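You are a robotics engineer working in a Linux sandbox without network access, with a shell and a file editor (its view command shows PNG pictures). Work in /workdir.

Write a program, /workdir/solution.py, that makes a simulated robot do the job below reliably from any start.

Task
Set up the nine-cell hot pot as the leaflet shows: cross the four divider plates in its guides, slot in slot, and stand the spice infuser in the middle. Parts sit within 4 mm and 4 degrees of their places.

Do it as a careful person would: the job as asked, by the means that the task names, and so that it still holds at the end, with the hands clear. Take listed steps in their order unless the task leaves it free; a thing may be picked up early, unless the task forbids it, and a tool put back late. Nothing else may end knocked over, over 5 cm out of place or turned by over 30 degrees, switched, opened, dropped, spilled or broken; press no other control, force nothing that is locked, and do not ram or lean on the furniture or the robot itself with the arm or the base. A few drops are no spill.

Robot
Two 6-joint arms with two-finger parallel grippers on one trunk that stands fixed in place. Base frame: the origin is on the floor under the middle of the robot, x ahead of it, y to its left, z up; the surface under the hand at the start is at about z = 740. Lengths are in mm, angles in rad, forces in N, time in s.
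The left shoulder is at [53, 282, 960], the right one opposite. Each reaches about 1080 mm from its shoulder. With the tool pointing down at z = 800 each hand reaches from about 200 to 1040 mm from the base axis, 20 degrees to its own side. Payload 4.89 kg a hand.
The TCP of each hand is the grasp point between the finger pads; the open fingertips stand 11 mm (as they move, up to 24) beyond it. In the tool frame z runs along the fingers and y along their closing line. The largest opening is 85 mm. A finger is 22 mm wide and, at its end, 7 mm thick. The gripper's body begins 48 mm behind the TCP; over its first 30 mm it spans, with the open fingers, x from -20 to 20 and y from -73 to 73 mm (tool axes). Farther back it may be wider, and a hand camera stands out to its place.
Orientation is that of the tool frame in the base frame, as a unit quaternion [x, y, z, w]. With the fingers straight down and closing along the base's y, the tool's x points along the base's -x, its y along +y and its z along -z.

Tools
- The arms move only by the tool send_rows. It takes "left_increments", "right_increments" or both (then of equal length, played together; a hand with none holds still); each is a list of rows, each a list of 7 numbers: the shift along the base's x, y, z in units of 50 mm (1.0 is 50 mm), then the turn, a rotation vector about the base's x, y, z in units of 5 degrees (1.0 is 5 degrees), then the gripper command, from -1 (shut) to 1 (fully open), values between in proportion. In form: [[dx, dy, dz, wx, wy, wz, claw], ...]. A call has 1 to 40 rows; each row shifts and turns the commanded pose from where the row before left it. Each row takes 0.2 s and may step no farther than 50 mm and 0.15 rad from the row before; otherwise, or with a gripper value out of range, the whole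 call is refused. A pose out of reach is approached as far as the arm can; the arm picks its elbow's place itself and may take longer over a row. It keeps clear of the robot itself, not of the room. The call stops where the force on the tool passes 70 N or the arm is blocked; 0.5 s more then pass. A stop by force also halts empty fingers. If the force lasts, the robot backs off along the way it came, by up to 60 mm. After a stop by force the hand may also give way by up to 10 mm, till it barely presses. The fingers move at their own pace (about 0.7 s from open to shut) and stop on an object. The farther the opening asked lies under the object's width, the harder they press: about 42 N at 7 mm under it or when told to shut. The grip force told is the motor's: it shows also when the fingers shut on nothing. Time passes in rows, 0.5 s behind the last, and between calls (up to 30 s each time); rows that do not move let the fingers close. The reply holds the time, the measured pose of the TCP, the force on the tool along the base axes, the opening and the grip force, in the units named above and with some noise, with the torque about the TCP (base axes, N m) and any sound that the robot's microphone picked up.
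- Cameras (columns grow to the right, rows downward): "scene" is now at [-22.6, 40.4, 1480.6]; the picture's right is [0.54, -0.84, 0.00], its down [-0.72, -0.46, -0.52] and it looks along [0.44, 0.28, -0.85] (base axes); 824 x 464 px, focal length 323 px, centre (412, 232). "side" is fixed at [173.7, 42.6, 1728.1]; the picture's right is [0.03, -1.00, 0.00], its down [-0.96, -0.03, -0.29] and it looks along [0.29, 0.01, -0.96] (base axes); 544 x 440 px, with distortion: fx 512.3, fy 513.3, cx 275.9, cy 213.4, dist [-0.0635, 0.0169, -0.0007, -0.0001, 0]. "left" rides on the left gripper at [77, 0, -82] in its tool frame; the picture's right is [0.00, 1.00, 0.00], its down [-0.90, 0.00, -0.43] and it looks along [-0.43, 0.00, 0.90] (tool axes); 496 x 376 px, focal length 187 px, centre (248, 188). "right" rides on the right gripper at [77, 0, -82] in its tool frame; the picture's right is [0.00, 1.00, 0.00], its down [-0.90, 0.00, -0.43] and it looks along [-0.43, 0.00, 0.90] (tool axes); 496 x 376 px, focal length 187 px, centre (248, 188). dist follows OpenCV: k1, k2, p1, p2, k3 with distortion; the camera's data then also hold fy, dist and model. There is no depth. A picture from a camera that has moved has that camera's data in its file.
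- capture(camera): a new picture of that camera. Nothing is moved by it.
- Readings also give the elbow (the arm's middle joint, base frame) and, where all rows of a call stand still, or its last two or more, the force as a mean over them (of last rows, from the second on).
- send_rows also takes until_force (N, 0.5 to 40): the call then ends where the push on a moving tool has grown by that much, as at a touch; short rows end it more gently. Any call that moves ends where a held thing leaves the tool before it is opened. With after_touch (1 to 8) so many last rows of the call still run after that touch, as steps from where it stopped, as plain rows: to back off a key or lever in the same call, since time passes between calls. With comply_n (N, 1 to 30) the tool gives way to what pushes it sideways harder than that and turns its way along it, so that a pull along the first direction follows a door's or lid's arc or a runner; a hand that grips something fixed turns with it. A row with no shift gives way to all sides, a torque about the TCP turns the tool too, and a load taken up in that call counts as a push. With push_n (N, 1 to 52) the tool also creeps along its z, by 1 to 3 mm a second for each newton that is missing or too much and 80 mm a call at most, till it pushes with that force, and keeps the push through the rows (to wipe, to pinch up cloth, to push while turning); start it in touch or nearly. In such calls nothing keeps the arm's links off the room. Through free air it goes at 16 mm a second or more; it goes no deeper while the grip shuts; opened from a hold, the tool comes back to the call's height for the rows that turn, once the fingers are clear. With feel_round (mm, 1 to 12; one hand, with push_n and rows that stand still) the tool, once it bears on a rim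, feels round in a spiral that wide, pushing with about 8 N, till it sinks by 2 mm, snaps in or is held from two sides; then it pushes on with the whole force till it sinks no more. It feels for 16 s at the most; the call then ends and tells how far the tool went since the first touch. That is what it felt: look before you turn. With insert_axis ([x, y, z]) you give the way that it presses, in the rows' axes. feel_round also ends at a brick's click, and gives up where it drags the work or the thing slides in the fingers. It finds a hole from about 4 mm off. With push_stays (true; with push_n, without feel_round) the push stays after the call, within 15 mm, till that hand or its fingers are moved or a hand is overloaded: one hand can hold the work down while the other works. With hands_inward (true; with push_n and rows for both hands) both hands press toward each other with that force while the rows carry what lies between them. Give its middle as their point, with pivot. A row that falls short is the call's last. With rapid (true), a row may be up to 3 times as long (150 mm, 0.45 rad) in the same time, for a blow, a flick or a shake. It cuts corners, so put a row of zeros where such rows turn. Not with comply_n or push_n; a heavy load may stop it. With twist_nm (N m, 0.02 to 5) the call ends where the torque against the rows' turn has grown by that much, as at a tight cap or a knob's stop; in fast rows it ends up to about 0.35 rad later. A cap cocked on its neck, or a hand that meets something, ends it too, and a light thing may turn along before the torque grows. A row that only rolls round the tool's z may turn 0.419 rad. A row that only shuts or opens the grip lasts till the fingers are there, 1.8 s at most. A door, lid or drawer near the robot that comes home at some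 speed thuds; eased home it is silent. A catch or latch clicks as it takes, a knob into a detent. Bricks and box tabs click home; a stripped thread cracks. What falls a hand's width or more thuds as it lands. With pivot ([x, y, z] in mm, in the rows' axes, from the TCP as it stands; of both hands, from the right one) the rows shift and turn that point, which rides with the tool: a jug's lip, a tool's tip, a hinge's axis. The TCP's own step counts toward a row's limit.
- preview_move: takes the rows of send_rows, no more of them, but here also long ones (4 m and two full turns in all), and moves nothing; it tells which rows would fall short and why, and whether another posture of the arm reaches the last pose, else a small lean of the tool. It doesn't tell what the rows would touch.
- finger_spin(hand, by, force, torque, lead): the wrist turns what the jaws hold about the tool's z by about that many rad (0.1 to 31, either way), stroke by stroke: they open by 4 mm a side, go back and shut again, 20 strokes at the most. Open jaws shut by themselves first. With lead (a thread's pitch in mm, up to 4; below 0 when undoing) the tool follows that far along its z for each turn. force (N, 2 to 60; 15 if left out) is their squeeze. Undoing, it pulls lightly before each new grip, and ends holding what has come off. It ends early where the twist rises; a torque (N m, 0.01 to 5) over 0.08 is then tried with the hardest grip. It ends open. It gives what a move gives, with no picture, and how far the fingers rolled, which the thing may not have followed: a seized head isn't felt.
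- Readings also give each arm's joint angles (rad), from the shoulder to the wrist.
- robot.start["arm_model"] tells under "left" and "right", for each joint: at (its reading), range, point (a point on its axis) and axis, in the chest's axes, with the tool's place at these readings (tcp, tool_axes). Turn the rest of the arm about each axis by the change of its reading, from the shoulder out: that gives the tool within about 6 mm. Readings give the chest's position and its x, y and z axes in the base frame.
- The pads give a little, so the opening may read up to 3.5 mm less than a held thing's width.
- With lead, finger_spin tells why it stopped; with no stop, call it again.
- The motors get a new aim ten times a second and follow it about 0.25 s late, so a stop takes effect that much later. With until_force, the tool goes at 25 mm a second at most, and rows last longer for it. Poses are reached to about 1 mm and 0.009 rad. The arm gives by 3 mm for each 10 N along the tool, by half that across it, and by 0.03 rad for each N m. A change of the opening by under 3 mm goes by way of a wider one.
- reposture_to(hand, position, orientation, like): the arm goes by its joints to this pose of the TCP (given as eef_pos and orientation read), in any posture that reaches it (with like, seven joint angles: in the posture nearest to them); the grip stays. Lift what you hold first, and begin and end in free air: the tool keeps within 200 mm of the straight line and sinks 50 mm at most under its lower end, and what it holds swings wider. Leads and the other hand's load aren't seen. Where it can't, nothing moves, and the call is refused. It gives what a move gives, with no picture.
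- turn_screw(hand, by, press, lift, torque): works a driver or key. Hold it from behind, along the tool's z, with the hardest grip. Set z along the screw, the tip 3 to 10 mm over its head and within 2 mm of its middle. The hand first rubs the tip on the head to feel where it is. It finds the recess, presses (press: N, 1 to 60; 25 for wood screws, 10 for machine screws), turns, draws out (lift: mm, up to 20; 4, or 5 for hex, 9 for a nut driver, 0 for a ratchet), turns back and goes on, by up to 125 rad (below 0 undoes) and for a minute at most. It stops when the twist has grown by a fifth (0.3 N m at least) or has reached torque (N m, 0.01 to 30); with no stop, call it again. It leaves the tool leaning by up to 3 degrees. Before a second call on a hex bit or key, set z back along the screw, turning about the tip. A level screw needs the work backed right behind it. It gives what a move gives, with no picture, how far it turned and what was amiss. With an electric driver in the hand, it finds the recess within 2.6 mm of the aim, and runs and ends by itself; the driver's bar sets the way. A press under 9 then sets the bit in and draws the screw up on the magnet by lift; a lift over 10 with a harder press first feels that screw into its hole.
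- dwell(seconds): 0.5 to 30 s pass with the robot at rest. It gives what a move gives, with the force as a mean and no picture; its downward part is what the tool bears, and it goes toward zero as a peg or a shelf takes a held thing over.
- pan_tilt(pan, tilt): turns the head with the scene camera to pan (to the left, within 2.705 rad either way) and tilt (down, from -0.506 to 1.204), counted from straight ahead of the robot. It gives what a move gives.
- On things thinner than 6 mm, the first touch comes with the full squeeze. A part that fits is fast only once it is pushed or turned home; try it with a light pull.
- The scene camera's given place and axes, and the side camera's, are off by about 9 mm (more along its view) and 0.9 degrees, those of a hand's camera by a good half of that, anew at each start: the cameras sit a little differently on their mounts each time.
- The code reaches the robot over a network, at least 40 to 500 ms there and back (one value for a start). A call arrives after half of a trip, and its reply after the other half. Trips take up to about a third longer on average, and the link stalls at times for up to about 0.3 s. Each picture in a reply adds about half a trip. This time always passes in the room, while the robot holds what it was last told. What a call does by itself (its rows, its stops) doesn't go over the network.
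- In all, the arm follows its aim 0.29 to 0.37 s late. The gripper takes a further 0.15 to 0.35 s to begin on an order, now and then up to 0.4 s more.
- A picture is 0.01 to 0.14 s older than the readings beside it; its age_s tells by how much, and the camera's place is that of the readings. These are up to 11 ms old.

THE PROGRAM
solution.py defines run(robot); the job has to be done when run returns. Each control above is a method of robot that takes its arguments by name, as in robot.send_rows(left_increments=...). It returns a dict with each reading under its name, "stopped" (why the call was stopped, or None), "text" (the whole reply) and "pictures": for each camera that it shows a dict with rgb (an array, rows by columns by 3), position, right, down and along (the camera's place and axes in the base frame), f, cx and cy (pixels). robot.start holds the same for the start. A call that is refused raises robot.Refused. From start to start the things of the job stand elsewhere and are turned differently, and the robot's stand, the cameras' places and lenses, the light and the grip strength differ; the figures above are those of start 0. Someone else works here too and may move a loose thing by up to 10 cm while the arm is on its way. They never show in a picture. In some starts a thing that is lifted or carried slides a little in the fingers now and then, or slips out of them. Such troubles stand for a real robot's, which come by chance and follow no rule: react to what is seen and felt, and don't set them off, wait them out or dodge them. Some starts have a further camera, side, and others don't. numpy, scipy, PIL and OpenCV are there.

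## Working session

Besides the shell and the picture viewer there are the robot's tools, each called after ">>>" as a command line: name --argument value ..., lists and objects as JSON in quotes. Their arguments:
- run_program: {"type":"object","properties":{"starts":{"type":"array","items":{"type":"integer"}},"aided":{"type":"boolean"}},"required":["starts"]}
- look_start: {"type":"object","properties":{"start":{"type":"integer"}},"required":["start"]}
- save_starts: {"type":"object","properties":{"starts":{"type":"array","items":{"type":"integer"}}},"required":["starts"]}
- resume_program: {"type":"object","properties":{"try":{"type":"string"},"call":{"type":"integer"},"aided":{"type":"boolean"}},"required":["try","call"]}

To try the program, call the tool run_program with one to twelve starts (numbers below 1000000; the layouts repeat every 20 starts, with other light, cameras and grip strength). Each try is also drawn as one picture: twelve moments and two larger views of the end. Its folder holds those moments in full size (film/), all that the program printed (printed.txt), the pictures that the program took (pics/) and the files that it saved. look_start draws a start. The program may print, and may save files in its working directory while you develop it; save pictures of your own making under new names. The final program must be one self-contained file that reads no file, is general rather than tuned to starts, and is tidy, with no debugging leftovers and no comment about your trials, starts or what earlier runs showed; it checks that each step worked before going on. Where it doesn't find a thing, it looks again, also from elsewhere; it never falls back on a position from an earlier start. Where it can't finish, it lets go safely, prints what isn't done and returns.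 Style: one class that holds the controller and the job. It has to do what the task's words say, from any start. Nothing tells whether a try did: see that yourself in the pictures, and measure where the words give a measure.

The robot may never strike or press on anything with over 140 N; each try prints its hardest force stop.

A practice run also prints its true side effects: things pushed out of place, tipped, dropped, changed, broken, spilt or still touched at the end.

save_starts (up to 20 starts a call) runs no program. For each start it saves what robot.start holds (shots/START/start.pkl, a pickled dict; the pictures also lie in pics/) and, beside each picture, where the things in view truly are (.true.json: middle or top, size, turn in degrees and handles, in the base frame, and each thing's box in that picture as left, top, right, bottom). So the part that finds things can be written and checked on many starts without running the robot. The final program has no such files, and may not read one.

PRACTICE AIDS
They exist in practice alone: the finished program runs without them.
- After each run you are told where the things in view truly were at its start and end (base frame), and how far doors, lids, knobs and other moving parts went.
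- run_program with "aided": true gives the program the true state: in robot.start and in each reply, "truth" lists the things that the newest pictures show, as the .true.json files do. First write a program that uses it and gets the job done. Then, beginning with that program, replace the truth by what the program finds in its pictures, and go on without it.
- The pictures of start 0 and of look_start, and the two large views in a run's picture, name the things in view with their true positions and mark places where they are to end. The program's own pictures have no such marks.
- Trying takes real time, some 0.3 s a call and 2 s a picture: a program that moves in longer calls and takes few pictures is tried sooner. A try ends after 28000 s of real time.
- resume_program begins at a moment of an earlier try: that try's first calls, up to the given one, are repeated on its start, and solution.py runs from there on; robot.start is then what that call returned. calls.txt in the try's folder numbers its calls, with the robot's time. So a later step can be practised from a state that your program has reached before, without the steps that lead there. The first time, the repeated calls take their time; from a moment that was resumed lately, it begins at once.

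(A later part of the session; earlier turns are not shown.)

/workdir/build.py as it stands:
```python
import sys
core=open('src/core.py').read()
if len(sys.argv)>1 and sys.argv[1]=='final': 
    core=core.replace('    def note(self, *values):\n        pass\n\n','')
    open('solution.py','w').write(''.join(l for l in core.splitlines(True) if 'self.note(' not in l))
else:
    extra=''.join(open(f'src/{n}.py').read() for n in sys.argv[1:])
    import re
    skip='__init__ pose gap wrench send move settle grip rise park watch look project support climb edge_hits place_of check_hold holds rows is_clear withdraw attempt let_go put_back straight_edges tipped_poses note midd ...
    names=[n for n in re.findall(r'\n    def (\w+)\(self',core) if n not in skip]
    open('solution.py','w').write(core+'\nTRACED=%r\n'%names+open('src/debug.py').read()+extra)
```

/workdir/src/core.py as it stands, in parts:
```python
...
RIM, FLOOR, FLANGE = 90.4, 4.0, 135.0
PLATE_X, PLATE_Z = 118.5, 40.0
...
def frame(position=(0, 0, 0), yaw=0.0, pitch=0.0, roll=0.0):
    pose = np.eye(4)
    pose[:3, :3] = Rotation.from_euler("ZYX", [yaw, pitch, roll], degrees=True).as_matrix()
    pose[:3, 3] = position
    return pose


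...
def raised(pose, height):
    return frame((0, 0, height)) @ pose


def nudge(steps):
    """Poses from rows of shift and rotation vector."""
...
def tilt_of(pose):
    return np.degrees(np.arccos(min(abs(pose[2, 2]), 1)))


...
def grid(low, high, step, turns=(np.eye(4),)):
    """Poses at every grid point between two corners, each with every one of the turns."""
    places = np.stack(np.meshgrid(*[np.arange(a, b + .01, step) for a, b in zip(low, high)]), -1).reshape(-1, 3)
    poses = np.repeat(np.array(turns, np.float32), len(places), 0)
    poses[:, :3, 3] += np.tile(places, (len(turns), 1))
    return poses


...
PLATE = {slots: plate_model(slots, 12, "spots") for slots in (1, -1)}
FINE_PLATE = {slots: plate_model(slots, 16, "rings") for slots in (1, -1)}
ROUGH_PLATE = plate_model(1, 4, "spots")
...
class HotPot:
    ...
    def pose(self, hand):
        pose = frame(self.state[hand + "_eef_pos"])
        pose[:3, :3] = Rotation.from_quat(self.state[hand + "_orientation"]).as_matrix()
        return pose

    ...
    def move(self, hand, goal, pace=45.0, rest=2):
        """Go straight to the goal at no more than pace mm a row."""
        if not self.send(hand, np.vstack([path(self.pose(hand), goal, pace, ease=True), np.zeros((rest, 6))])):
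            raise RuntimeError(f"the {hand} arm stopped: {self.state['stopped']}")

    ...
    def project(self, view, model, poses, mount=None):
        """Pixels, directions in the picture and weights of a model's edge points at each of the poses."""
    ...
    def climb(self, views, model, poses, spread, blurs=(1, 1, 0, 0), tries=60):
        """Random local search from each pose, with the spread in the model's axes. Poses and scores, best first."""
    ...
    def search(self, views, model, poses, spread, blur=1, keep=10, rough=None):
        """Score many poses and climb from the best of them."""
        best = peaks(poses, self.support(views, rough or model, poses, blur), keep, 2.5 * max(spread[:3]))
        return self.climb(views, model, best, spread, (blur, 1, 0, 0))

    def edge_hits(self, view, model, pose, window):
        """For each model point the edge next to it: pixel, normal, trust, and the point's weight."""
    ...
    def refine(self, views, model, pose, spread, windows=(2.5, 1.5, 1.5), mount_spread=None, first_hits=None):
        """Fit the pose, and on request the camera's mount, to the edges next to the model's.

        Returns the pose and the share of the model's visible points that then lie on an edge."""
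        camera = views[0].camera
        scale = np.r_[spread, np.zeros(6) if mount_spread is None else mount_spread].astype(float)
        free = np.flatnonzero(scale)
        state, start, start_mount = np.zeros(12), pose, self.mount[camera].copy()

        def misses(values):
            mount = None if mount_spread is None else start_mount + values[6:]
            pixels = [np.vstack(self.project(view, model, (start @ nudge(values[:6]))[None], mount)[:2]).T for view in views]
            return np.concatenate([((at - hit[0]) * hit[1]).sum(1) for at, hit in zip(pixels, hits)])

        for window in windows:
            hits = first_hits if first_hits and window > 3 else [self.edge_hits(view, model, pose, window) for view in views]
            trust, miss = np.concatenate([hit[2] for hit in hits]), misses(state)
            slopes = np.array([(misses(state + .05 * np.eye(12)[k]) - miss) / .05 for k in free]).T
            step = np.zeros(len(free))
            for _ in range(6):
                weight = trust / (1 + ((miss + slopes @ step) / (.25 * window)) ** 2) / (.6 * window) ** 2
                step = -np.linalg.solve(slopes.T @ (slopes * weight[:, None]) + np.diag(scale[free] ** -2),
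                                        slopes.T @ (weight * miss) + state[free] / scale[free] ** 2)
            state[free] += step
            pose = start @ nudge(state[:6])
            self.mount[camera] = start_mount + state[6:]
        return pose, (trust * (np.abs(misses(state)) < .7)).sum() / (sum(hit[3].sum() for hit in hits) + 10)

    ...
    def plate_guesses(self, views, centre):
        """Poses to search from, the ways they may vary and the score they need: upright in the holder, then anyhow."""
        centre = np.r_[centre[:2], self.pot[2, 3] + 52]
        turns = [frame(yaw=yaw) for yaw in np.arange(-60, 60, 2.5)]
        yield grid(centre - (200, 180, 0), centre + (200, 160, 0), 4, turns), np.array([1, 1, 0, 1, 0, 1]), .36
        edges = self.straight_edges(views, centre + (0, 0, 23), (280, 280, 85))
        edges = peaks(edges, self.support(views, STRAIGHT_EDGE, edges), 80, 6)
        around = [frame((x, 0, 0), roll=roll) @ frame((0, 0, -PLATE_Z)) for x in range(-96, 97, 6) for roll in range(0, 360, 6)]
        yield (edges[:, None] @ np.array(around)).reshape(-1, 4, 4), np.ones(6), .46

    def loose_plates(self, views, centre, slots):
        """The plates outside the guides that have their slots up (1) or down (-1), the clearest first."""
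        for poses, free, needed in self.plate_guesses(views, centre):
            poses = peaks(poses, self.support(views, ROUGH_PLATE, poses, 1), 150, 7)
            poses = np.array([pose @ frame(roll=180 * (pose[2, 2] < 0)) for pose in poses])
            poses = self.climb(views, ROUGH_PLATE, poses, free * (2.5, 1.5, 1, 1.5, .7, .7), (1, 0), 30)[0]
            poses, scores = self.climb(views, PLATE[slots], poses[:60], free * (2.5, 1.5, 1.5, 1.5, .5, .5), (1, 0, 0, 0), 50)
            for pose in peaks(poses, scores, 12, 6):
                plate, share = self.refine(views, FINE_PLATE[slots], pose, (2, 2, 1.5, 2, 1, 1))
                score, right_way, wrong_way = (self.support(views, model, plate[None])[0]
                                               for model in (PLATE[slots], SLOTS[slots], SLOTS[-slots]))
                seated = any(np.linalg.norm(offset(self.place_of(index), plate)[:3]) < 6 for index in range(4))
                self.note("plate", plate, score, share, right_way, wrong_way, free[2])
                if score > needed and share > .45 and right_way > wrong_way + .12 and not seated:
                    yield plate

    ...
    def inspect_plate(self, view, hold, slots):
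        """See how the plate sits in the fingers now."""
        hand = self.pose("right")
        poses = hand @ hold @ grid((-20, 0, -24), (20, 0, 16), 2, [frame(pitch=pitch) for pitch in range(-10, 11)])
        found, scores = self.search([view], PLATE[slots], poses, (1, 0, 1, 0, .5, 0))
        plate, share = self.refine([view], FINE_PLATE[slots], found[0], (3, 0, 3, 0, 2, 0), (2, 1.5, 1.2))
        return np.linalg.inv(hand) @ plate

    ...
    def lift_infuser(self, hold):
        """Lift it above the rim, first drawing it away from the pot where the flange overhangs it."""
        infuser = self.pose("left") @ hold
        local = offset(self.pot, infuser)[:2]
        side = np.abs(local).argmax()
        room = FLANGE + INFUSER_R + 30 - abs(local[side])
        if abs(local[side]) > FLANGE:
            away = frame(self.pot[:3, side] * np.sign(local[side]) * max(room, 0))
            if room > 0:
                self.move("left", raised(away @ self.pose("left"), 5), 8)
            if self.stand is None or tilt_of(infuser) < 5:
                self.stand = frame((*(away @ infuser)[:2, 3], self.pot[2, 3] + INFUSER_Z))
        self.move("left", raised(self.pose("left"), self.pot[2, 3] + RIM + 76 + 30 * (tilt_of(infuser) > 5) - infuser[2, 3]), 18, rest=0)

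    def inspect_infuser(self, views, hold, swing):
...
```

```bash
cd /workdir && ls runs | tail -15; ls runs/020_start6; grep -v "^feed\|feed " runs/020_start6/notes.txt | cut -c1-220 | head -150
```

```text
019_start13
019_start14
019_start15
019_start2
019_start6
020_start10
020_start11
020_start12
020_start13
020_start14
020_start15
020_start16
020_start17
020_start18
020_start6
calls.txt
film
film.png
log.pkl
notes.txt
pics
printed.txt
solution.py
  4 6.5 pic scene spot_pot/scene_view
  4 6.5 spot_pot>search (P[487.2 162.2 740.7   4.    0.    0. ] [1.02 1.01 1.   0.8 ])
  4 6.5 survey>spot_pot scene
  6 12.4 pic right survey/calibrate_hand
  8 15.3 pic right survey/calibrate_hand
 10 19.9 pic right survey/calibrate_hand
 12 24.5 pic right survey/calibrate_hand
 14 27.4 pic right survey/calibrate_hand
 14 27.4 calibrate_hand>calibrate (P[495.2 177.7 740.1   3.9   0.    0. ] 0.83)
 14 27.4 survey>calibrate_hand None
 14 27.4 survey>calibrate (P[495.2 177.7 740.1   3.9   0.    0. ] 0.77)
 17 39.3 pic left survey/calibrate_hand
 19 42.1 pic left survey/calibrate_hand
 21 46.8 pic left survey/calibrate_hand
 23 51.5 pic left survey/calibrate_hand
 25 54.4 pic left survey/calibrate_hand
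 25 54.4 calibrate_hand>calibrate (P[494.  177.7 740.    4.1   0.    0. ] 0.78)
 25 54.4 survey>calibrate_hand None
 25 54.4 next_step>survey None
 28 63.2 pic right next_step/overview
 29 63.2 pic left next_step/overview
 29 63.2 track_pot>refine (P[495.3 178.1 740.    3.9   0.    0. ] 0.80)
 29 63.2 overview>track_pot True
 29 63.2 next_step>overview (right left)
 29 63.2 standing_infuser>search (P[487.3 160.3 794.    0.    0.    0. ] [0.1  0.1  0.07 0.07])
 29 63.2 standing_infuser>refine (P[487.  160.4 796.    0.    0.    0. ] 0.14)
 29 63.2 next_step>standing_infuser (0.10 P[487.  160.4 796.    0.    0.    0. ])
 35 76.2 pic scene find_infuser/scene_view
 35 76.2 standing_infuser>search (P[492.3 380.6 794.    0.    0.    0. ] [0.81 0.81 0.81 0.41])
 35 76.2 standing_infuser>refine (P[494.7 381.2 792.    0.    0.    0. ] 0.71)
 35 76.2 find_infuser>standing_infuser (0.81 P[494.7 381.2 792.    0.    0.    0. ])
 37 80.2 pic left set_infuser/find_infuser
 37 80.2 standing_infuser>search (P[493.7 381.6 794.    0.    0.    0. ] [1.01 1.01 1.01 1.01])
 37 80.2 standing_infuser>refine (P[493.4 381.7 792.    0.    0.    0. ] 0.68)
 37 80.2 find_infuser>standing_infuser (1.01 P[493.4 381.7 792.    0.    0.    0. ])
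 37 80.2 set_infuser>find_infuser P[493.4 381.7 792.    0.    0.    0. ]
 38 80.2 set_infuser>reaches True
 41 88.7 take>touches False
 45 94.0 set_infuser>take P[-37.8   0.   37.8 180.   45.  180. ]
 46 96.7 HEARD ['heard: thud']
 46 96.7 set_infuser>lift_infuser None
 46 96.7 RAISE next_step the left hand does not hold the part
 46 96.7 SETBACK the left hand does not hold the part
 46 96.7 TRUTH [('squ', [495.0, 179.0, 785.0], -86.0, 0), ('pla', [517.0, -102.0, 758.0], -120.0, 0), ('div', [544.0, -57.0, 792.0], -30.0, 2), ('div', [526.0, -88.0, 792.0], -30.0, 2), ('div', [508.0, -119.0, 792.0], -3
 47 97.6 STOP ['_run_code', 'attempt', 'put_back'] stopped in row 1 (left hand): the held thing left the tool; the commanded pose is now the measured one
 56 117.8 pic left next_step/overview
 57 117.8 pic right next_step/overview
 57 117.8 track_pot>refine (P[494.6 177.6 740.    4.    0.    0. ] 0.75)
 57 117.8 overview>track_pot True
 57 117.8 next_step>overview (left right)
 57 117.8 standing_infuser>search (P[478.4 172.3 794.    0.    0.    0. ] [0.1  0.09 0.08 0.07])
 57 117.8 standing_infuser>refine (P[477.9 173.8 796.    0.    0.    0. ] 0.16)
 57 117.8 next_step>standing_infuser (0.10 P[477.9 173.8 796.    0.    0.    0. ])
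 63 130.8 pic scene find_infuser/scene_view
 63 130.8 standing_infuser>search (P[754.4  -6.3 794.    0.    0.    0. ] [0.42 0.41 0.41 0.37])
 63 130.8 standing_infuser>refine (P[755.   -5.6 792.    0.    0.    0. ] 0.41)
 63 130.8 find_infuser>standing_infuser (0.42 P[755.   -5.6 792.    0.    0.    0. ])
 65 134.4 pic left set_infuser/find_infuser
 67 139.4 pic left set_infuser/find_infuser
 69 144.4 pic left set_infuser/find_infuser
 69 144.4 standing_infuser>search (P[720.3 233.8 794.    0.    0.    0. ] [0.35 0.35 0.35 0.32])
 69 144.4 standing_infuser>refine (P[720.9 233.1 792.    0.    0.    0. ] 0.28)
 69 144.4 find_infuser>standing_infuser (0.35 P[720.9 233.1 792.    0.    0.    0. ])
 69 144.4 fallen_infuser>search (P[351.5 348.1 774.8   0.    0.    0. ] [0.71 0.7  0.59 0.54])
 69 144.4 fallen_infuser>search (P[391.1 357.4 774.1 -55.3 -73.7  67.8] [0.65 0.65 0.64 0.64])
 69 144.4 fallen_infuser>refine (P[392.7 357.7 773.5 -72.8 -68.9  85.9] 0.58)
 69 144.4 find_infuser>fallen_infuser (0.66 P[392.7 357.7 773.5 -72.8 -68.9  85.9])
 69 144.4 set_infuser>find_infuser P[392.7 357.7 773.5 -72.8 -68.9  85.9]
 70 144.4 plan_grasp>reaches True
 70 144.4 pick_infuser>plan_grasp (P[ 0.  0.  0. 45.  0.  0.] P[  9.   0.  41.   0. -90.   0.] ns)
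 73 154.3 pic left set_infuser/pick_infuser
 73 154.3 pick_infuser>search (P[392.5 358.2 773.6 -72.8 -68.9  85.9] [0.48 0.48 0.48 0.48])
 73 154.3 pick_infuser>refine (P[392.5 358.3 773.1 -72.8 -68.9  85.9] 0.39)
 75 158.6 take>touches False
 77 161.9 pick_infuser>take P[-41.   0.   9.   0.  90.   0.]
 77 161.9 set_infuser>pick_infuser P[-41.   0.   9.   0.  90.   0.]
 79 166.8 set_infuser>lift_infuser None
 80 166.8 pic left set_infuser/set_infuser
 80 166.8 inspect_infuser>search (P[398.  358.2 918.2  61.2 -58.9 -51.4] [0.34 0.33 0.28 0.28])
 80 166.8 inspect_infuser>refine (P[398.1 358.4 918.4  60.8 -58.7 -51.1] 0.23)
 80 166.8 set_infuser>inspect_infuser P[-47.3  -0.   34.9 180.   71.1 180. ]
 84 181.9 stand_infuser>touches True
 89 192.2 set_infuser>stand_infuser None
 89 192.2 set_infuser>set_infuser None
 89 192.2 attempt>next_step None
 92 200.4 pic left next_step/overview
 93 200.4 pic right next_step/overview
 93 200.4 track_pot>refine (P[494.3 177.3 740.    4.2   0.    0. ] 0.60)
 93 200.4 overview>track_pot True
 93 200.4 next_step>overview (left right)
 93 200.4 standing_infuser>search (P[494.6 177.8 794.    0.    0.    0. ] [0.15 0.15 0.15 0.15])
 93 200.4 standing_infuser>refine (P[494.7 178.1 796.    0.    0.    0. ] 0.15)
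 93 200.4 next_step>standing_infuser (0.15 P[494.7 178.1 796.    0.    0.    0. ])
 99 215.6 pic scene find_infuser/scene_view
 99 215.6 standing_infuser>search (P[511.6 414.4 794.    0.    0.    0. ] [0.79 0.79 0.79 0.48])
 99 215.6 standing_infuser>refine (P[513.8 415.6 792.    0.    0.    0. ] 0.68)
 99 215.6 find_infuser>standing_infuser (0.79 P[513.8 415.6 792.    0.    0.    0. ])
101 219.4 pic left set_infuser/find_infuser
101 219.4 standing_infuser>search (P[513.  416.4 794.    0.    0.    0. ] [0.94 0.94 0.94 0.39])
101 219.4 standing_infuser>refine (P[512.8 416.3 792.    0.    0.    0. ] 0.66)
101 219.4 find_infuser>standing_infuser (0.94 P[512.8 416.3 792.    0.    0.    0. ])
101 219.4 set_infuser>find_infuser P[512.8 416.3 792.    0.    0.    0. ]
102 219.4 plan_grasp>reaches True
102 219.4 pick_infuser>plan_grasp (P[0. 0. 0. 0. 0. 0.] P[  0.   0.  50. 180.   0. 180.] ns)
105 223.7 pic left set_infuser/pick_infuser
105 223.7 pick_infuser>search (P[512.9 416.  792.    0.    0.    0. ] [0.89 0.89 0.89 0.89])
105 223.7 pick_infuser>refine (P[512.7 416.1 792.    0.    0.    0. ] 0.58)
107 227.8 take>touches False
111 232.6 pick_infuser>take P[  0.   0.  50. 180.   0. 180.]
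111 232.6 set_infuser>pick_infuser P[  0.   0.  50. 180.   0. 180.]
112 235.6 STOP ['set_infuser', 'lift_infuser', 'move'] stopped in row 10 (left hand): the held thing left the tool; the commanded pose is now the measured one
112 235.6 HEARD ['heard: thud, thud, thud']
112 235.6 RAISE lift_infuser the left arm stopped: stopped in row 10 (left hand): the held thing left the tool; the commanded pose is now the measured one
112 235.6 RAISE set_infuser the left arm stopped: stopped in row 10 (left hand): the held thing left the tool; the commanded pose is now the measured one
112 235.6 RAISE next_step the left arm stopped: stopped in row 10 (left hand): the held thing left the tool; the commanded pose is now the measured one
112 235.6 SETBACK the left arm stopped: stopped in row 10 (left hand): the held thing left the tool; the commanded pose is now the measured one
112 235.6 TRUTH [('squ', [495.0, 179.0, 785.0], -86.0, 0), ('pla', [517.0, -102.0, 758.0], -120.0, 0), ('div', [544.0, -57.0, 792.0], -30.0, 2), ('div', [526.0, -88.0, 792.0], -30.0, 2), ('div', [508.0, -119.0, 792.0], -
123 256.6 pic left next_step/overview
124 256.6 pic right next_step/overview
124 256.6 track_pot>refine (P[494.5 177.5 740.    4.1   0.    0. ] 0.78)
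124 256.6 overview>track_pot True
124 256.6 next_step>overview (left right)
124 256.6 standing_infuser>search (P[479.3 171.4 794.    0.    0.    0. ] [0.09 0.09 0.08 0.07])
124 256.6 standing_infuser>refine (P[479.4 171.  796.    0.    0.    0. ] 0.15)
124 256.6 next_step>standing_infuser (0.09 P[479.4 171.  796.    0.    0.    0. ])
130 269.4 pic scene find_infuser/scene_view
130 269.4 standing_infuser>search (P[754.7  -6.  794.    0.    0.    0. ] [0.42 0.41 0.41 0.38])
130 269.4 standing_infuser>refine (P[755.1  -5.3 792.    0.    0.    0. ] 0.44)
130 269.4 find_infuser>standing_infuser (0.42 P[755.1  -5.3 792.    0.    0.    0. ])
132 273.1 pic left set_infuser/find_infuser
134 278.2 pic left set_infuser/find_infuser
136 283.2 pic left set_infuser/find_infuser
136 283.2 standing_infuser>search (P[719.9 234.1 794.    0.    0.    0. ] [0.34 0.34 0.33 0.32])
136 283.2 standing_infuser>refine (P[720. 234. 792.   0.   0.   0.] 0.24)
136 283.2 find_infuser>standing_infuser (0.34 P[720. 234. 792.   0.   0.   0.])
136 283.2 fallen_infuser>search (P[717.7 244.  806.7   0.    0.    0. ] [0.58 0.53 0.48 0.48])
136 283.2 fallen_infuser>search (P[423.3 264.7 830.2  33.9 -73.8 -33.1] [0.39 0.38 0.38 0.37])
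136 283.2 fallen_infuser>refine (P[424.  263.9 832.   36.3 -74.8 -35.5] 0.19)
136 283.2 find_infuser>fallen_infuser (0.40 P[424.  263.9 832.   36.3 -74.8 -35.5])
138 291.7 pic left set_infuser/find_infuser
140 296.8 pic left set_infuser/find_infuser
142 301.8 pic left set_infuser/find_infuser
142 301.8 standing_infuser>search (P[700.7 211.5 794.    0.    0.    0. ] [0.24 0.22 0.21 0.21])
142 301.8 standing_infuser>refine (P[700.5 212.2 792.    0.    0.    0. ] 0.24)
142 301.8 find_infuser>standing_infuser (0.24 P[700.5 212.2 792.    0.    0.    0. ])
142 301.8 fallen_infuser>search (P[665.9  12.3 826.3   0.    0.    0. ] [0.5  0.49 0.49 0.48])
142 301.8 fallen_infuser>search (P[634.8   7.  800.4  -6.7  56.8  -6.7] [0.39 0.39 0.39 0.35])
142 301.8 fallen_infuser>refine (P[634.6   6.7 802.   -7.3  59.2  -8.3] 0.30)
142 301.8 find_infuser>fallen_infuser (0.40 P[634.6   6.7 802.   -7.3  59.2  -8.3])
144 311.1 pic left set_infuser/find_infuser
```

```bash
cd /workdir && cat src/debug.py; cat src/faults.py; cat src/opt.py; cat last.py
```

```text
# ---- development recorder (not part of the final program)
import pickle, sys, traceback, warnings
warnings.filterwarnings('ignore', message='Gimbal')
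np.set_printoptions(suppress=True, precision=2, linewidth=200)
class Rec:
    def __init__(s, robot):
        s.r = robot; s.start = robot.start; s.Refused = robot.Refused; s.calls = []; s.truth = robot.start.get('truth'); s.t = 0
        s.f = open('notes.txt', 'w')
    def note(s, *a):
        print('%3d %.1f' % (len(s.calls), s.t), *a, file=s.f, flush=True)
    def __getattr__(s, name):
        def call(**kw):
            stack = [f.name for f in traceback.extract_stack()[:-1] if f.name not in ('run', 'work', 'send', '<module>', 'call', 'traced')]
            r = getattr(s.r, name)(**kw)
            s.t = r.get('t', s.t)
            if 'truth' in r: s.truth = r['truth']
            s.calls.append(dict(name=name, kw=kw, reply=r, stack=stack, mount={k: v.copy() for k, v in s.job.mount.items()}, pot=s.job.pot))
            if r.get('stopped') and 'as much as was asked' not in r['stopped']: s.note('STOP', stack[-3:], r['stopped'][:120])
            if 'heard' in r['text']: s.note('HEARD', [l for l in r['text'].split('\n') if 'heard' in l])
            if name == 'capture': s.note('pic', kw['camera'], '/'.join(stack[-3:-1]))
            return r
        return call
    def things(s, name):
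        t = s.truth or []; t = t['things'] if isinstance(t, dict) else t
        return [a for a in t if a['name'] == name]
class Dev(HotPot):
    def note(self, *a):
        self.robot.note(*[brief(x) for x in a])
        if a[0] == 'SETBACK':
            print('SETBACK call', len(self.robot.calls), str(a[1])[:40]+'~'+str(a[1])[52:85])
            self.robot.note('TRUTH', [(t['name'][:3], t['centre'], t['yaw'], t['tilt']) for n in ('square pot', 'plate holder', 'divider plate', 'spice infuser') for t in self.robot.things(n)])
def brief(x):
    if isinstance(x, np.ndarray) and x.shape == (4, 4): return 'P' + str(np.r_[x[:3, 3], Rotation.from_matrix(x[:3, :3]).as_euler('ZYX', degrees=True)].round(1))
    if isinstance(x, np.ndarray) and x.ndim == 3: return brief(x[0]) if len(x) else '[]'
    if isinstance(x, np.ndarray): return str(x[:4])
    if isinstance(x, (tuple, list)): return '(' + ' '.join(map(brief, x[:6])) + ')'
    if isinstance(x, SimpleNamespace): return getattr(x, 'camera', 'ns')
    if isinstance(x, (float, np.floating)): return '%.2f' % x
    return str(x)
def trace(name):
    f = getattr(Dev, name)
    def traced(self, *a, **k):
        up = sys._getframe(1).f_code.co_name
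        try: r = f(self, *a, **k)
        except RuntimeError as e:
            self.robot.note('RAISE', name, e); raise
        if up not in ('calibrate',): self.robot.note(up + '>' + name, brief(r))
        return r
    setattr(Dev, name, traced)
for _n in TRACED: trace(_n)
def run(robot):
    rec = Rec(robot); job = Dev(rec); rec.job = job
    try: job.work()
    except RuntimeError as e: print('GAVE UP', e)
    finally:
        pickle.dump(dict(calls=rec.calls, start=robot.start), open('log.pkl', 'wb'))

class Faults(Dev):
    """Practice only: puts the infuser somewhere awkward once, then lets the normal job go on."""
    def setup(self):
        self.rng = np.random.default_rng(int(self.robot.start['pictures']['scene']['rgb'].astype(np.int64).sum()))
        self.staged = False
        self.kind = KINDS[self.rng.integers(len(KINDS))]
        if NO_PLATES: self.is_seated = lambda views, index: True
    def set_infuser(self, in_cell):
        if self.staged: return Dev.set_infuser(self, in_cell)
        u = self.rng.uniform
        inf = self.find_infuser()
        if self.kind == 'lying':
            rel = tool((0, 0, 53.5), 0, -45)
            self.opening['left'] = 44
            for spin in (0, 180, -90, 30, -30):
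                g = inf @ frame(yaw=spin) @ rel
                if self.is_clear(g, 44) and self.reaches('left', raised(g @ frame((0, 0, -47)), 90), g): break
            self.move('left', raised(g @ frame((0, 0, -47)), 90))
            hold = self.take('left', inf @ frame(yaw=spin), g, SimpleNamespace(open=44, shut=0, least=15, most=25), 4)
            self.staged = True; self.lift_infuser(hold); self.check_hold('left')
            loc = offset(self.pot, inf)
            for _ in range(300):
                heading = u(-180, 180); x = np.clip(loc[0] + u(-60, 60), -100, 100)
                y = 124 + 33 * abs(np.cos(np.radians(heading))) + 52 * abs(np.sin(np.radians(heading))) + u(2, 35)
                lying = self.pot @ frame((x, y, 34), heading, -90)
                goal = lying @ np.linalg.inv(hold)
                if goal[2, 2] > -.5: lying = self.pot @ frame((x, y, 34), heading, 90); goal = lying @ np.linalg.inv(hold)
                if self.is_clear(goal, 44) and self.is_clear(goal @ frame((0, 0, -45)), 44) and self.reaches('left', raised(goal, 170), goal, goal @ frame((0, 0, -45))): break
            self.move('left', raised(goal, 170), 20); self.move('left', raised(goal, 15), 12)
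            self.touches('left', raised(goal, -15), 2, 3)
            self.let_go('left')
        else:
            hold = self.pick_infuser(inf); self.staged = True; self.lift_infuser(hold); self.check_hold('left')
            if self.kind == 'near':
                x, y = u(-135, 135), u(160, 180)
                place = self.pot @ frame((x, y, 52)); wide = self.pot @ frame((x, 185, 52))
                place, wide = frame(place[:3, 3], yaw_of(self.pot) + 90), frame(wide[:3, 3], yaw_of(self.pot) + 90)
                self.move('left', raised(wide, 120) @ np.linalg.inv(hold), 25)
                self.move('left', raised(wide, 8) @ np.linalg.inv(hold), 12)
                self.touches('left', raised(place, 8) @ np.linalg.inv(hold), 3, 3)
                self.touches('left', raised(self.pose('left'), -20), 2, 3)
            else:
                x, y = offset(self.pot, inf)[:2] * u(.08, .62)
                self.move('left', raised(frame((self.middle() @ (x, y, 0, 1))[:3]), 110) @ np.linalg.inv(hold), 25)
            self.let_go('left')
        self.staged = True
        self.park('left'); self.scene_view()
        t = [(t['centre'], t['yaw'], t['tilt']) for t in self.robot.things('spice infuser')]
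        print('STAGED', self.kind, 'call', len(self.robot.calls), round(x), round(y), t); self.robot.note('STAGED', self.kind, t)
def run(robot):
    rec = Rec(robot); job = Faults(rec); rec.job = job; job.setup()
    try: job.work()
    finally: pickle.dump(dict(calls=rec.calls, start=robot.start), open('log.pkl', 'wb'))
KINDS=['near','lying','lying','lying']; NO_PLATES=True
import sys,glob,cv2,numpy as np
runs=sorted(r for p in sys.argv[1:] for r in glob.glob('runs/'+p+'*')); ims=[]
for r in runs:
    f=sorted(glob.glob(r+'/pics/*_left.png'))[-1]; im=cv2.imread(f)[20:280,118:378]
    im=cv2.resize(im,(390,390),interpolation=cv2.INTER_CUBIC); cv2.putText(im,r[5:],(4,16),0,.55,(0,0,255),2); ims.append(im)
while len(ims)%4: ims.append(np.zeros_like(ims[0]))
cv2.imwrite('tmp/last.png',np.vstack([np.hstack(ims[i:i+4]) for i in range(0,len(ims),4)]))
```

```bash
cd /workdir && for s in 12 14 15; do echo == $s; grep -n "SETBACK\|TRUTH\|STAGED\|HEARD\|pick_infuser>search\|set_infuser>find_infuser" runs/020_start$s/notes.txt | sed -e "s/('div[^)]*), //g" | cut -c1-260; done
```

```text
== 12
36: 37 78.5 set_infuser>find_infuser P[334.9 385.2 792.1   0.    0.    0. ]
44: 57 124.5 STAGED lying [([375.0, 371.0, 772.0], 128.0, 89)]
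68: 73 159.8 set_infuser>find_infuser P[374.6 371.1 773.1 -47.8  55.4 -85.8]
72: 77 172.8 pick_infuser>search (P[374.4 371.3 773.1 -47.8  55.4 -85.8] [0.65 0.65 0.65 0.63])
98:106 242.5 set_infuser>find_infuser P[335.3 386.4 792.1   0.    0.    0. ]
102:110 247.3 pick_infuser>search (P[326.3 395.3 792.1   0.    0.    0. ] [0.15 0.14 0.14 0.12])
106:110 247.3 SETBACK the infuser is no longer where it was seen
107:110 247.3 TRUTH [('squ', [445.0, 174.0, 785.0], -90.0, 0), ('spi', [271.0, 352.0, 792.0], -22.0, 0)]
124:129 284.6 set_infuser>find_infuser P[272.3 353.2 792.1   0.    0.    0. ]
152:157 292.2 pick_infuser>search (P[271.2 352.8 792.1   0.    0.    0. ] [0.92 0.92 0.92 0.92])
== 14
36: 37 81.3 set_infuser>find_infuser P[477.7 446.6 792.1   0.    0.    0. ]
40: 41 86.2 pick_infuser>search (P[478.2 445.8 792.1   0.    0.    0. ] [0.97 0.97 0.97 0.97])
49: 59 124.8 STAGED near [([366.0, 407.0, 792.0], -176.0, 0)]
67: 71 151.4 set_infuser>find_infuser P[367.7 407.2 792.1   0.    0.    0. ]
71: 75 157.7 pick_infuser>search (P[362.4 415.  792.1   0.    0.    0. ] [0.24 0.24 0.23 0.23])
75: 75 157.7 SETBACK the infuser is no longer where it was seen
76: 75 157.7 TRUTH [('squ', [382.0, 243.0, 785.0], -95.0, 0), ('spi', [458.0, 430.0, 792.0], -177.0, 0)]
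93: 94 197.5 set_infuser>find_infuser P[459.3 431.  792.1   0.    0.    0. ]
97: 98 201.9 pick_infuser>search (P[459.8 430.1 792.1   0.    0.    0. ] [0.93 0.93 0.93 0.93])
== 15
36: 38 78.0 set_infuser>find_infuser P[383.8 404.6 792.    0.    0.    0. ]
41: 45 89.8 SETBACK the left hand does not hold the part
42: 45 89.8 TRUTH [('squ', [387.0, 189.0, 785.0], 172.0, 0), ('pla', [479.0, -96.0, 758.0], -87.0, 0), ('spi', [470.0, 376.0, 792.0], -75.0, 0)]
59: 66 130.2 set_infuser>find_infuser P[469.9 376.8 792.    0.    0.    0. ]
68: 88 172.1 STAGED lying [([410.0, 380.0, 772.0], -150.0, 89)]
92:104 206.8 set_infuser>find_infuser P[409.8 380.3 772.7  28.7 -26.6 -88.2]
96:108 218.2 pick_infuser>search (P[410.4 380.7 772.8  28.7 -26.6 -88.2] [0.74 0.74 0.73 0.73])
122:136 283.9 set_infuser>find_infuser P[468.3 377.  792.    0.    0.    0. ]
126:140 288.6 pick_infuser>search (P[469.4 376.2 792.    0.    0.    0. ] [0.92 0.92 0.92 0.92])
```

```bash
cd /workdir && python build.py final && awk 'length>125 {print FILENAME": "FNR": "length}' solution.py; python -m pyflakes solution.py 2>&1 | head; grep -n "note\|share" solution.py
```

```text
solution.py: 658: 128
solution.py: 667: 126
solution.py: 861: 137
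python3.13: No module named pyflakes
86:    share = np.linspace(0, 1, count + 2)
88:        share = np.cumsum(np.r_[0, .3, .7, np.ones(count), .7, .3]) / (count + 2)
89:    turns = Rotation.from_euler("z", share[:, None] * spin, degrees=True) * Rotation.from_rotvec(np.outer(share, tilt))
90:    return np.c_[np.outer(np.diff(share), shift), (turns[1:] * turns[:-1].inv()).as_rotvec(degrees=True)]
448:            share = total / (seen + 2)
449:            scores.append((share.mean(1) + share.min(1)) / 2)
496:        Returns the pose and the share of the model's visible points that then lie on an edge."""
579:        pot, share = self.calibrate(views, (20, 20, .7, 0, 0, 5), (6, 6, 6, .6, .6, .6))
580:        if share < .68:
597:        pot, share = self.refine(views, POT, self.pot, (3, 3, 0, 0, 0, 1))
598:        if share < .6:
601:            pot, share = self.refine(views, POT, pot, (3, 3, 0, 0, 0, 1))
602:            if share < .5:
669:                plate, share = self.refine(views, FINE_PLATE[slots], pose, (2, 2, 1.5, 2, 1, 1))
673:                if score > needed and share > .45 and right_way > wrong_way + .12 and not seated:
715:        plate, share = self.refine([view], FINE_PLATE[slots], found[0], (3, 0, 3, 0, 2, 0), (2, 1.5, 1.2))
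```

```bash
cd /workdir && cp src/core.py src/core_v3.txt && python - <<'E'
p='src/core.py'; s=open(p).read()
def rep(a,b):
    global s
    assert s.count(a)==1,(a,s.count(a)); s=s.replace(a,b)
rep('''        around = [frame((x, 0, 0), roll=roll) @ frame((0, 0, -PLATE_Z)) for x in range(-96, 97, 6) for roll in range(0, 360, 6)]
        yield (edges[:, None] @ np.array(around)).reshape(-1, 4, 4), np.ones(6), .46
''','''        around = grid((-96, 0, 0), (96, 0, 0), 6, [frame(roll=roll) for roll in range(0, 360, 6)])
        yield (edges[:, None] @ around @ frame((0, 0, -PLATE_Z))).reshape(-1, 4, 4), np.ones(6), .46
''')
rep('''            poses = self.climb(views, ROUGH_PLATE, poses, free * (2.5, 1.5, 1, 1.5, .7, .7), (1, 0), 30)[0]
            poses, scores = self.climb(views, PLATE[slots], poses[:60], free * (2.5, 1.5, 1.5, 1.5, .5, .5), (1, 0, 0, 0), 50)
''','''            poses = self.climb(views, ROUGH_PLATE, poses, free * (2.5, 1.5, 1, 1.5, .7, .7), (1, 0), 30)[0][:60]
            poses, scores = self.climb(views, PLATE[slots], poses, free * (2.5, 1.5, 1.5, 1.5, .5, .5), (1, 0, 0, 0), 50)
''')
rep('''        self.move("left", raised(self.pose("left"), self.pot[2, 3] + RIM + 76 + 30 * (tilt_of(infuser) > 5) - infuser[2, 3]), 18, rest=0)
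''','''        height = self.pot[2, 3] + RIM + (106 if tilt_of(infuser) > 5 else 76)
        self.move("left", raised(self.pose("left"), height - infuser[2, 3]), 18, rest=0)
''')
rep('''        found, scores = self.search([view], PLATE[slots], poses, (1, 0, 1, 0, .5, 0))
        plate, share = self.refine([view], FINE_PLATE[slots], found[0], (3, 0, 3, 0, 2, 0), (2, 1.5, 1.2))
''','''        plate = self.search([view], PLATE[slots], poses, (1, 0, 1, 0, .5, 0))[0][0]
        plate = self.refine([view], FINE_PLATE[slots], plate, (3, 0, 3, 0, 2, 0), (2, 1.5, 1.2))[0]
''')
open(p,'w').write(s)
E
python build.py final && awk 'length>122 {print FILENAME": "FNR": "length}' solution.py; python - <<'E'
import ast,re
s=open('/workdir/solution.py').read(); t=ast.parse(s)
names=[n.name for n in ast.walk(t) if isinstance(n,(ast.FunctionDef,ast.ClassDef))]+[x.id for n in t.body if isinstance(n,ast.Assign) for tt in n.targets for x in ast.walk(tt) if isinstance(x,ast.Name)]
print([n for n in names if len(re.findall(r'\b'+n+r'\b',s))<2])
for f in ast.walk(t):
    if isinstance(f,ast.FunctionDef):
        st={x.id for x in ast.walk(f) if isinstance(x,ast.Name) and isinstance(x.ctx,ast.Store)}|{a.arg for a in f.args.args}
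        ld={x.id for x in ast.walk(f) if isinstance(x,ast.Name) and isinstance(x.ctx,ast.Load)}
        if st-ld-{'_','self'}: print(f.name,st-ld)
E
sed -n 1,40p t27.py
```

```text
solution.py: 504: 125
solution.py: 508: 125
['__init__']
from dv import *
from multiprocessing import Pool
import sys
def one(run):
    L=Log(run); J=L.job; ps=[p for p in L.pics if p.tag.endswith('find_plate')]; txt=[]
    for a,b in zip(ps[::2],ps[1::2]):
        J.mount={k:v.copy() for k,v in a.mount.items()}; J.pot=a.pot
        views=[L.view(a),L.view(b)]
        T=[t for t in things(a,'divider plate') if t['centre'][2]!=784]
        if not T: continue
        want=1 if any(t['tilt']<90 for t in T) else -1
        got=[]; J.note=lambda *a:got.append(a[1:]); t0=time.time()
        out=next(J.loose_plates(views,views[0].pose[:3,3],want),None); out=[] if out is None else [out]
        C=np.array([t['centre'] for t in T])
        if not out: txt.append('MISS'); continue
        g=got[-1]; d=np.linalg.norm(C-out[0][:3,3],axis=1); k=d.argmin()
        txt.append('%.2f,%.2f,%.2f e%.0f'%(g[1],g[2],g[3]-g[4],d[k])+(' T2' if g[5] else '')+(' WRONG' if d[k]>4.5 or (T[k]['tilt']<90)!=(want>0) else ''))
    return run+' '+' | '.join(txt)+' %.0fs'%(time.time()-t0)
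if __name__=='__main__':
    cv2.setNumThreads(1)
    with Pool(2) as P:
        for t in P.imap(one,[r[5:] for r in sorted(glob.glob('runs/009*')+glob.glob('runs/012*'))]): print(t,flush=True)
```

```bash
cd /workdir && python - <<'E'
p='src/core.py'; s=open(p).read()
def rep(a,b):
    global s
    assert s.count(a)==1,(a,s.count(a)); s=s.replace(a,b)
rep('''            pixels = [np.vstack(self.project(view, model, (start @ nudge(values[:6]))[None], mount)[:2]).T for view in views]
''','''            trial = start @ nudge([values[:6]])
            pixels = [np.vstack(self.project(view, model, trial, mount)[:2]).T for view in views]
''')
rep('''            hits = first_hits if first_hits and window > 3 else [self.edge_hits(view, model, pose, window) for view in views]
''','''            given = first_hits and window > 3
            hits = first_hits if given else [self.edge_hits(view, model, pose, window) for view in views]
''')
open(p,'w').write(s)
E
python build.py final && python -c "
import solution as S, numpy as np
around = S.grid((-96, 0, 0), (96, 0, 0), 6, [S.frame(roll=roll) for roll in range(0, 360, 6)])@S.frame((0,0,-40))
old=np.array([S.frame((x, 0, 0), roll=roll) @ S.frame((0, 0, -40)) for roll in range(0, 360, 6) for x in range(-96, 97, 6)])
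print(np.abs(around-old).max(), around.dtype)
" && cp solution.py tmp/final_021.py
```

```text
1.1174411085335123e-06 float64
```

>>> run_program --starts '[47,48,49,50,51,52,53,54,55,56]'

```text
start 47: the program ran to its end; ended at 537 s after 365 calls; force stops 0; side effects: none; picture: runs/021_start47/film.png
truly, at the start (base frame, mm): square pot middle [417.0, 111.0, 785.0], turned -87.0 degrees; divider plate middle [418.0, -113.0, 792.0], turned -13.0 degrees; divider plate middle [410.0, -149.0, 792.0], turned -13.0 degrees; divider plate middle [403.0, -184.0, 792.0], turned -13.0 degrees; divider plate middle [395.0, -219.0, 792.0], turned -13.0 degrees; spice infuser middle [324.0, 312.0, 792.0], turned 109.0 degrees; leaflet middle [714.0, 51.0, 873.0], turned -83.0 degrees; leaflet middle [785.0, -570.0, 873.0], turned -90.0 degrees; test key middle [442.0, -540.0, 811.0], slid to -0.0 (shut 0.0, open 3.0)
truly, at the end (base frame, mm): square pot middle [417.0, 111.0, 785.0], turned -87.0 degrees; divider plate middle [415.0, 151.0, 784.0], turned 3.0 degrees; divider plate middle [420.0, 71.0, 784.0], turned 3.0 degrees; divider plate middle [377.0, 108.0, 784.0], turned 93.0 degrees; divider plate middle [458.0, 112.0, 784.0], turned 93.0 degrees; spice infuser middle [416.0, 111.0, 796.0], turned 110.0 degrees; test key middle [442.0, -540.0, 811.0], slid to -0.0 (shut 0.0, open 3.0); plate holder middle [407.0, -165.0, 758.0], turned -103.0 degrees; leaflet middle [785.0, -570.0, 873.0], turned -90.0 degrees
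truly, parts that move: test key slides from 0 (shut) to 3 (open) mm: -0 at the start, -0 to -0 on the way, -0 at the end
The hot pot is set up.

start 48: the program ran to its end; ended at 497 s after 348 calls; force stops 0; side effects: none; picture: runs/021_start48/film.png
truly, at the start (base frame, mm): square pot middle [436.0, 158.0, 785.0], turned -89.0 degrees; divider plate middle [345.0, -50.0, 792.0], turned -6.0 degrees; divider plate middle [341.0, -86.0, 792.0], turned -6.0 degrees; divider plate middle [337.0, -122.0, 792.0], turned -6.0 degrees; divider plate middle [333.0, -158.0, 792.0], turned -6.0 degrees; spice infuser middle [480.0, 364.0, 792.0], turned -65.0 degrees; leaflet middle [773.0, 63.0, 873.0], turned -91.0 degrees; leaflet middle [785.0, -520.0, 873.0], turned -90.0 degrees; test key middle [442.0, -490.0, 811.0], slid to -0.0 (shut 0.0, open 3.0)
truly, at the end (base frame, mm): 
truly, parts that move: test key slides from 0 (shut) to 3 (open) mm: -0 at the start, -0 to -0 on the way, -0 at the end
The hot pot is set up.

start 49: the program ran to its end; ended at 544 s after 337 calls; force stops 0; side effects: none; picture: runs/021_start49/film.png
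truly, at the start (base frame, mm): square pot middle [416.0, 170.0, 785.0], turned -90.0 degrees; divider plate middle [391.0, -69.0, 792.0], turned 3.0 degrees; divider plate middle [393.0, -105.0, 792.0], turned 3.0 degrees; divider plate middle [395.0, -141.0, 792.0], turned 3.0 degrees; divider plate middle [397.0, -177.0, 792.0], turned 3.0 degrees; spice infuser middle [517.0, 367.0, 792.0], turned 126.0 degrees; leaflet middle [733.0, 199.0, 873.0], turned -82.0 degrees; test key middle [442.0, -490.0, 811.0], slid to -0.0 (shut 0.0, open 3.0); plate holder middle [394.0, -121.0, 758.0], turned -87.0 degrees; leaflet middle [785.0, -520.0, 873.0], turned -90.0 degrees
truly, at the end (base frame, mm): square pot middle [416.0, 170.0, 785.0], turned -90.0 degrees; divider plate middle [416.0, 209.0, 784.0], turned 0.0 degrees; divider plate middle [416.0, 129.0, 784.0], turned 0.0 degrees; divider plate middle [376.0, 169.0, 784.0], turned 90.0 degrees; divider plate middle [456.0, 169.0, 784.0], turned 90.0 degrees; spice infuser middle [416.0, 169.0, 796.0], turned 126.0 degrees; test key middle [442.0, -490.0, 811.0], slid to -0.0 (shut 0.0, open 3.0); leaflet middle [785.0, -520.0, 873.0], turned -90.0 degrees; plate holder middle [394.0, -122.0, 758.0], turned -87.0 degrees; blue lane button middle [471.0, -644.0, 764.0], turned -90.0 degrees
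truly, parts that move: test key slides from 0 (shut) to 3 (open) mm: -0 at the start, -0 to -0 on the way, -0 at the end
The hot pot is set up.

start 50: the program ran to its end; ended at 491 s after 349 calls; force stops 0; side effects: none; picture: runs/021_start50/film.png
truly, at the start (base frame, mm): square pot middle [402.0, 160.0, 785.0], turned -86.0 degrees; divider plate middle [391.0, -45.0, 792.0], turned -9.0 degrees; divider plate middle [386.0, -80.0, 792.0], turned -9.0 degrees; divider plate middle [380.0, -116.0, 792.0], turned -9.0 degrees; divider plate middle [375.0, -151.0, 792.0], turned -9.0 degrees; spice infuser middle [346.0, 383.0, 792.0], turned -77.0 degrees; leaflet middle [744.0, 192.0, 873.0], turned -94.0 degrees; plate holder middle [383.0, -97.0, 758.0], turned -99.0 degrees; leaflet middle [785.0, -520.0, 873.0], turned -90.0 degrees; test key middle [442.0, -490.0, 811.0], slid to -0.0 (shut 0.0, open 3.0)
truly, at the end (base frame, mm): 
truly, parts that move: test key slides from 0 (shut) to 3 (open) mm: -0 at the start, -0 to -0 on the way, -0 at the end
The hot pot is set up.

start 51: the program ran to its end; ended at 566 s after 361 calls; force stops 0; side effects: none; picture: runs/021_start51/film.png
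truly, at the start (base frame, mm): square pot middle [403.0, 174.0, 785.0], turned 91.0 degrees; divider plate middle [524.0, -100.0, 792.0], turned -19.0 degrees; divider plate middle [512.0, -134.0, 792.0], turned -19.0 degrees; divider plate middle [501.0, -168.0, 792.0], turned -19.0 degrees; divider plate middle [489.0, -203.0, 792.0], turned -19.0 degrees; spice infuser middle [377.0, 367.0, 792.0], turned 80.0 degrees; leaflet middle [778.0, 153.0, 873.0], turned -89.0 degrees; plate holder middle [507.0, -150.0, 758.0], turned -109.0 degrees; test key middle [492.0, -540.0, 811.0], slid to -0.0 (shut 0.0, open 3.0); leaflet middle [835.0, -570.0, 873.0], turned -90.0 degrees
truly, at the end (base frame, mm): square pot middle [403.0, 174.0, 785.0], turned 91.0 degrees; divider plate middle [402.0, 214.0, 784.0], turned 1.0 degrees; divider plate middle [403.0, 134.0, 784.0], turned 1.0 degrees; divider plate middle [363.0, 173.0, 784.0], turned 91.0 degrees; divider plate middle [443.0, 175.0, 784.0], turned 91.0 degrees; spice infuser middle [403.0, 175.0, 796.0], turned 81.0 degrees; test key middle [492.0, -540.0, 811.0], slid to -0.0 (shut 0.0, open 3.0); plate holder middle [507.0, -151.0, 758.0], turned -109.0 degrees
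truly, parts that move: test key slides from 0 (shut) to 3 (open) mm: -0 at the start, -0 to -0 on the way, -0 at the end
The hot pot is set up.

start 52: the program ran to its end; ended at 512 s after 345 calls; force stops 0; side effects: none; picture: runs/021_start52/film.png
truly, at the start (base frame, mm): square pot middle [445.0, 174.0, 785.0], turned -90.0 degrees; divider plate middle [381.0, -25.0, 792.0], turned -4.0 degrees; divider plate middle [378.0, -61.0, 792.0], turned -4.0 degrees; divider plate middle [376.0, -97.0, 792.0], turned -4.0 degrees; divider plate middle [374.0, -133.0, 792.0], turned -4.0 degrees; spice infuser middle [334.0, 384.0, 792.0], turned -80.0 degrees; plate holder middle [377.0, -78.0, 758.0], turned -94.0 degrees; leaflet middle [710.0, 164.0, 873.0], turned -92.0 degrees; test key middle [442.0, -490.0, 811.0], slid to -0.0 (shut 0.0, open 3.0)
truly, at the end (base frame, mm): square pot middle [445.0, 174.0, 785.0], turned -90.0 degrees; divider plate middle [444.0, 215.0, 784.0], turned 0.0 degrees; divider plate middle [445.0, 135.0, 784.0], turned 0.0 degrees; divider plate middle [404.0, 175.0, 784.0], turned 90.0 degrees; divider plate middle [485.0, 175.0, 784.0], turned 90.0 degrees; spice infuser middle [445.0, 176.0, 796.0], turned -81.0 degrees; test key middle [442.0, -490.0, 811.0], slid to -0.0 (shut 0.0, open 3.0); leaflet middle [785.0, -520.0, 873.0], turned -90.0 degrees; blue lane button middle [471.0, -644.0, 764.0], turned -90.0 degrees
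truly, parts that move: test key slides from 0 (shut) to 3 (open) mm: -0 at the start, -0 to -0 on the way, -0 at the end
The hot pot is set up.

start 53: the program ran to its end; ended at 496 s after 335 calls; force stops 0; side effects: none; picture: runs/021_start53/film.png
truly, at the start (base frame, mm): square pot middle [438.0, 258.0, 785.0], turned -90.0 degrees; divider plate middle [476.0, 51.0, 792.0], turned -4.0 degrees; divider plate middle [473.0, 15.0, 792.0], turned -4.0 degrees; divider plate middle [470.0, -21.0, 792.0], turned -4.0 degrees; divider plate middle [467.0, -57.0, 792.0], turned -4.0 degrees; spice infuser middle [380.0, 476.0, 792.0], turned 166.0 degrees; plate holder middle [472.0, -2.0, 758.0], turned -94.0 degrees; leaflet middle [731.0, 124.0, 873.0], turned -83.0 degrees; test key middle [492.0, -390.0, 811.0], slid to -0.0 (shut 0.0, open 3.0)
truly, at the end (base frame, mm): square pot middle [438.0, 258.0, 785.0], turned -90.0 degrees; divider plate middle [437.0, 298.0, 784.0], turned 0.0 degrees; divider plate middle [438.0, 218.0, 784.0], turned 0.0 degrees; divider plate middle [397.0, 258.0, 784.0], turned 90.0 degrees; divider plate middle [478.0, 259.0, 784.0], turned 90.0 degrees; spice infuser middle [438.0, 259.0, 796.0], turned 166.0 degrees; test key middle [492.0, -390.0, 811.0], slid to -0.0 (shut 0.0, open 3.0); blue lane button middle [521.0, -544.0, 764.0], turned -90.0 degrees; button holder middle [446.0, -570.0, 752.0], turned -90.0 degrees; leaflet middle [835.0, -420.0, 873.0], turned -90.0 degrees
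truly, parts that move: test key slides from 0 (shut) to 3 (open) mm: -0 at the start, -0 to -0 on the way, -0 at the end
The hot pot is set up.

start 54: the program ran to its end; ended at 554 s after 369 calls; force stops 0; side effects: none; picture: runs/021_start54/film.png
truly, at the start (base frame, mm): square pot middle [382.0, 243.0, 785.0], turned -95.0 degrees; divider plate middle [347.0, 0.0, 792.0], turned -16.0 degrees; divider plate middle [337.0, -35.0, 792.0], turned -16.0 degrees; divider plate middle [327.0, -69.0, 792.0], turned -16.0 degrees; divider plate middle [318.0, -104.0, 792.0], turned -16.0 degrees; spice infuser middle [476.0, 446.0, 792.0], turned 97.0 degrees; leaflet middle [679.0, 159.0, 873.0], turned -95.0 degrees; plate holder middle [333.0, -51.0, 758.0], turned -106.0 degrees; test key middle [442.0, -440.0, 811.0], slid to -0.0 (shut 0.0, open 3.0)
truly, at the end (base frame, mm): 
truly, parts that move: test key slides from 0 (shut) to 3 (open) mm: -0 at the start, -0 to -0 on the way, -0 at the end
The hot pot is set up.

start 55: the program ran to its end; ended at 579 s after 350 calls; force stops 0; side effects: none; picture: runs/021_start55/film.png
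truly, at the start (base frame, mm): square pot middle [387.0, 189.0, 785.0], turned 172.0 degrees; divider plate middle [477.0, -43.0, 792.0], turned 3.0 degrees; divider plate middle [478.0, -79.0, 792.0], turned 3.0 degrees; divider plate middle [480.0, -115.0, 792.0], turned 3.0 degrees; divider plate middle [482.0, -151.0, 792.0], turned 3.0 degrees; spice infuser middle [384.0, 403.0, 792.0], turned -71.0 degrees; leaflet middle [726.0, 157.0, 873.0], turned -92.0 degrees; plate holder middle [479.0, -96.0, 758.0], turned -87.0 degrees; test key middle [442.0, -490.0, 811.0], slid to -0.0 (shut 0.0, open 3.0); leaflet middle [785.0, -520.0, 873.0], turned -90.0 degrees
truly, at the end (base frame, mm): square pot middle [387.0, 189.0, 785.0], turned 172.0 degrees; divider plate middle [393.0, 229.0, 784.0], turned -8.0 degrees; divider plate middle [382.0, 150.0, 784.0], turned -8.0 degrees; divider plate middle [348.0, 196.0, 784.0], turned 82.0 degrees; divider plate middle [427.0, 184.0, 784.0], turned 82.0 degrees; spice infuser middle [388.0, 188.0, 796.0], turned -70.0 degrees; test key middle [442.0, -490.0, 811.0], slid to -0.0 (shut 0.0, open 3.0); leaflet middle [785.0, -520.0, 873.0], turned -90.0 degrees; plate holder middle [479.0, -96.0, 758.0], turned -87.0 degrees; blue lane button middle [471.0, -644.0, 764.0], turned -90.0 degrees
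truly, parts that move: test key slides from 0 (shut) to 3 (open) mm: -0 at the start, -0 to -0 on the way, -0 at the end
The hot pot is set up.

start 56: the program ran to its end; ended at 536 s after 355 calls; force stops 0; side effects: none; picture: runs/021_start56/film.png
truly, at the start (base frame, mm): square pot middle [447.0, 175.0, 785.0], turned -84.0 degrees; divider plate middle [483.0, -71.0, 792.0], turned -7.0 degrees; divider plate middle [479.0, -107.0, 792.0], turned -7.0 degrees; divider plate middle [475.0, -143.0, 792.0], turned -7.0 degrees; divider plate middle [471.0, -179.0, 792.0], turned -7.0 degrees; spice infuser middle [419.0, 387.0, 792.0], turned 61.0 degrees; leaflet middle [762.0, 122.0, 873.0], turned -94.0 degrees; plate holder middle [477.0, -124.0, 758.0], turned -97.0 degrees; test key middle [492.0, -490.0, 811.0], slid to -0.0 (shut 0.0, open 3.0)
truly, at the end (base frame, mm): square pot middle [447.0, 175.0, 785.0], turned -84.0 degrees; divider plate middle [444.0, 214.0, 784.0], turned 6.0 degrees; divider plate middle [452.0, 135.0, 784.0], turned 6.0 degrees; divider plate middle [407.0, 171.0, 784.0], turned 96.0 degrees; divider plate middle [487.0, 178.0, 784.0], turned 96.0 degrees; spice infuser middle [446.0, 176.0, 796.0], turned 62.0 degrees; test key middle [492.0, -490.0, 811.0], slid to -0.0 (shut 0.0, open 3.0); plate holder middle [477.0, -124.0, 758.0], turned -97.0 degrees; blue lane button middle [521.0, -644.0, 764.0], turned -90.0 degrees; leaflet middle [835.0, -520.0, 873.0], turned -90.0 degrees
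truly, parts that move: test key slides from 0 (shut) to 3 (open) mm: -0 at the start, -0 to -0 on the way, -0 at the end
The hot pot is set up.
```

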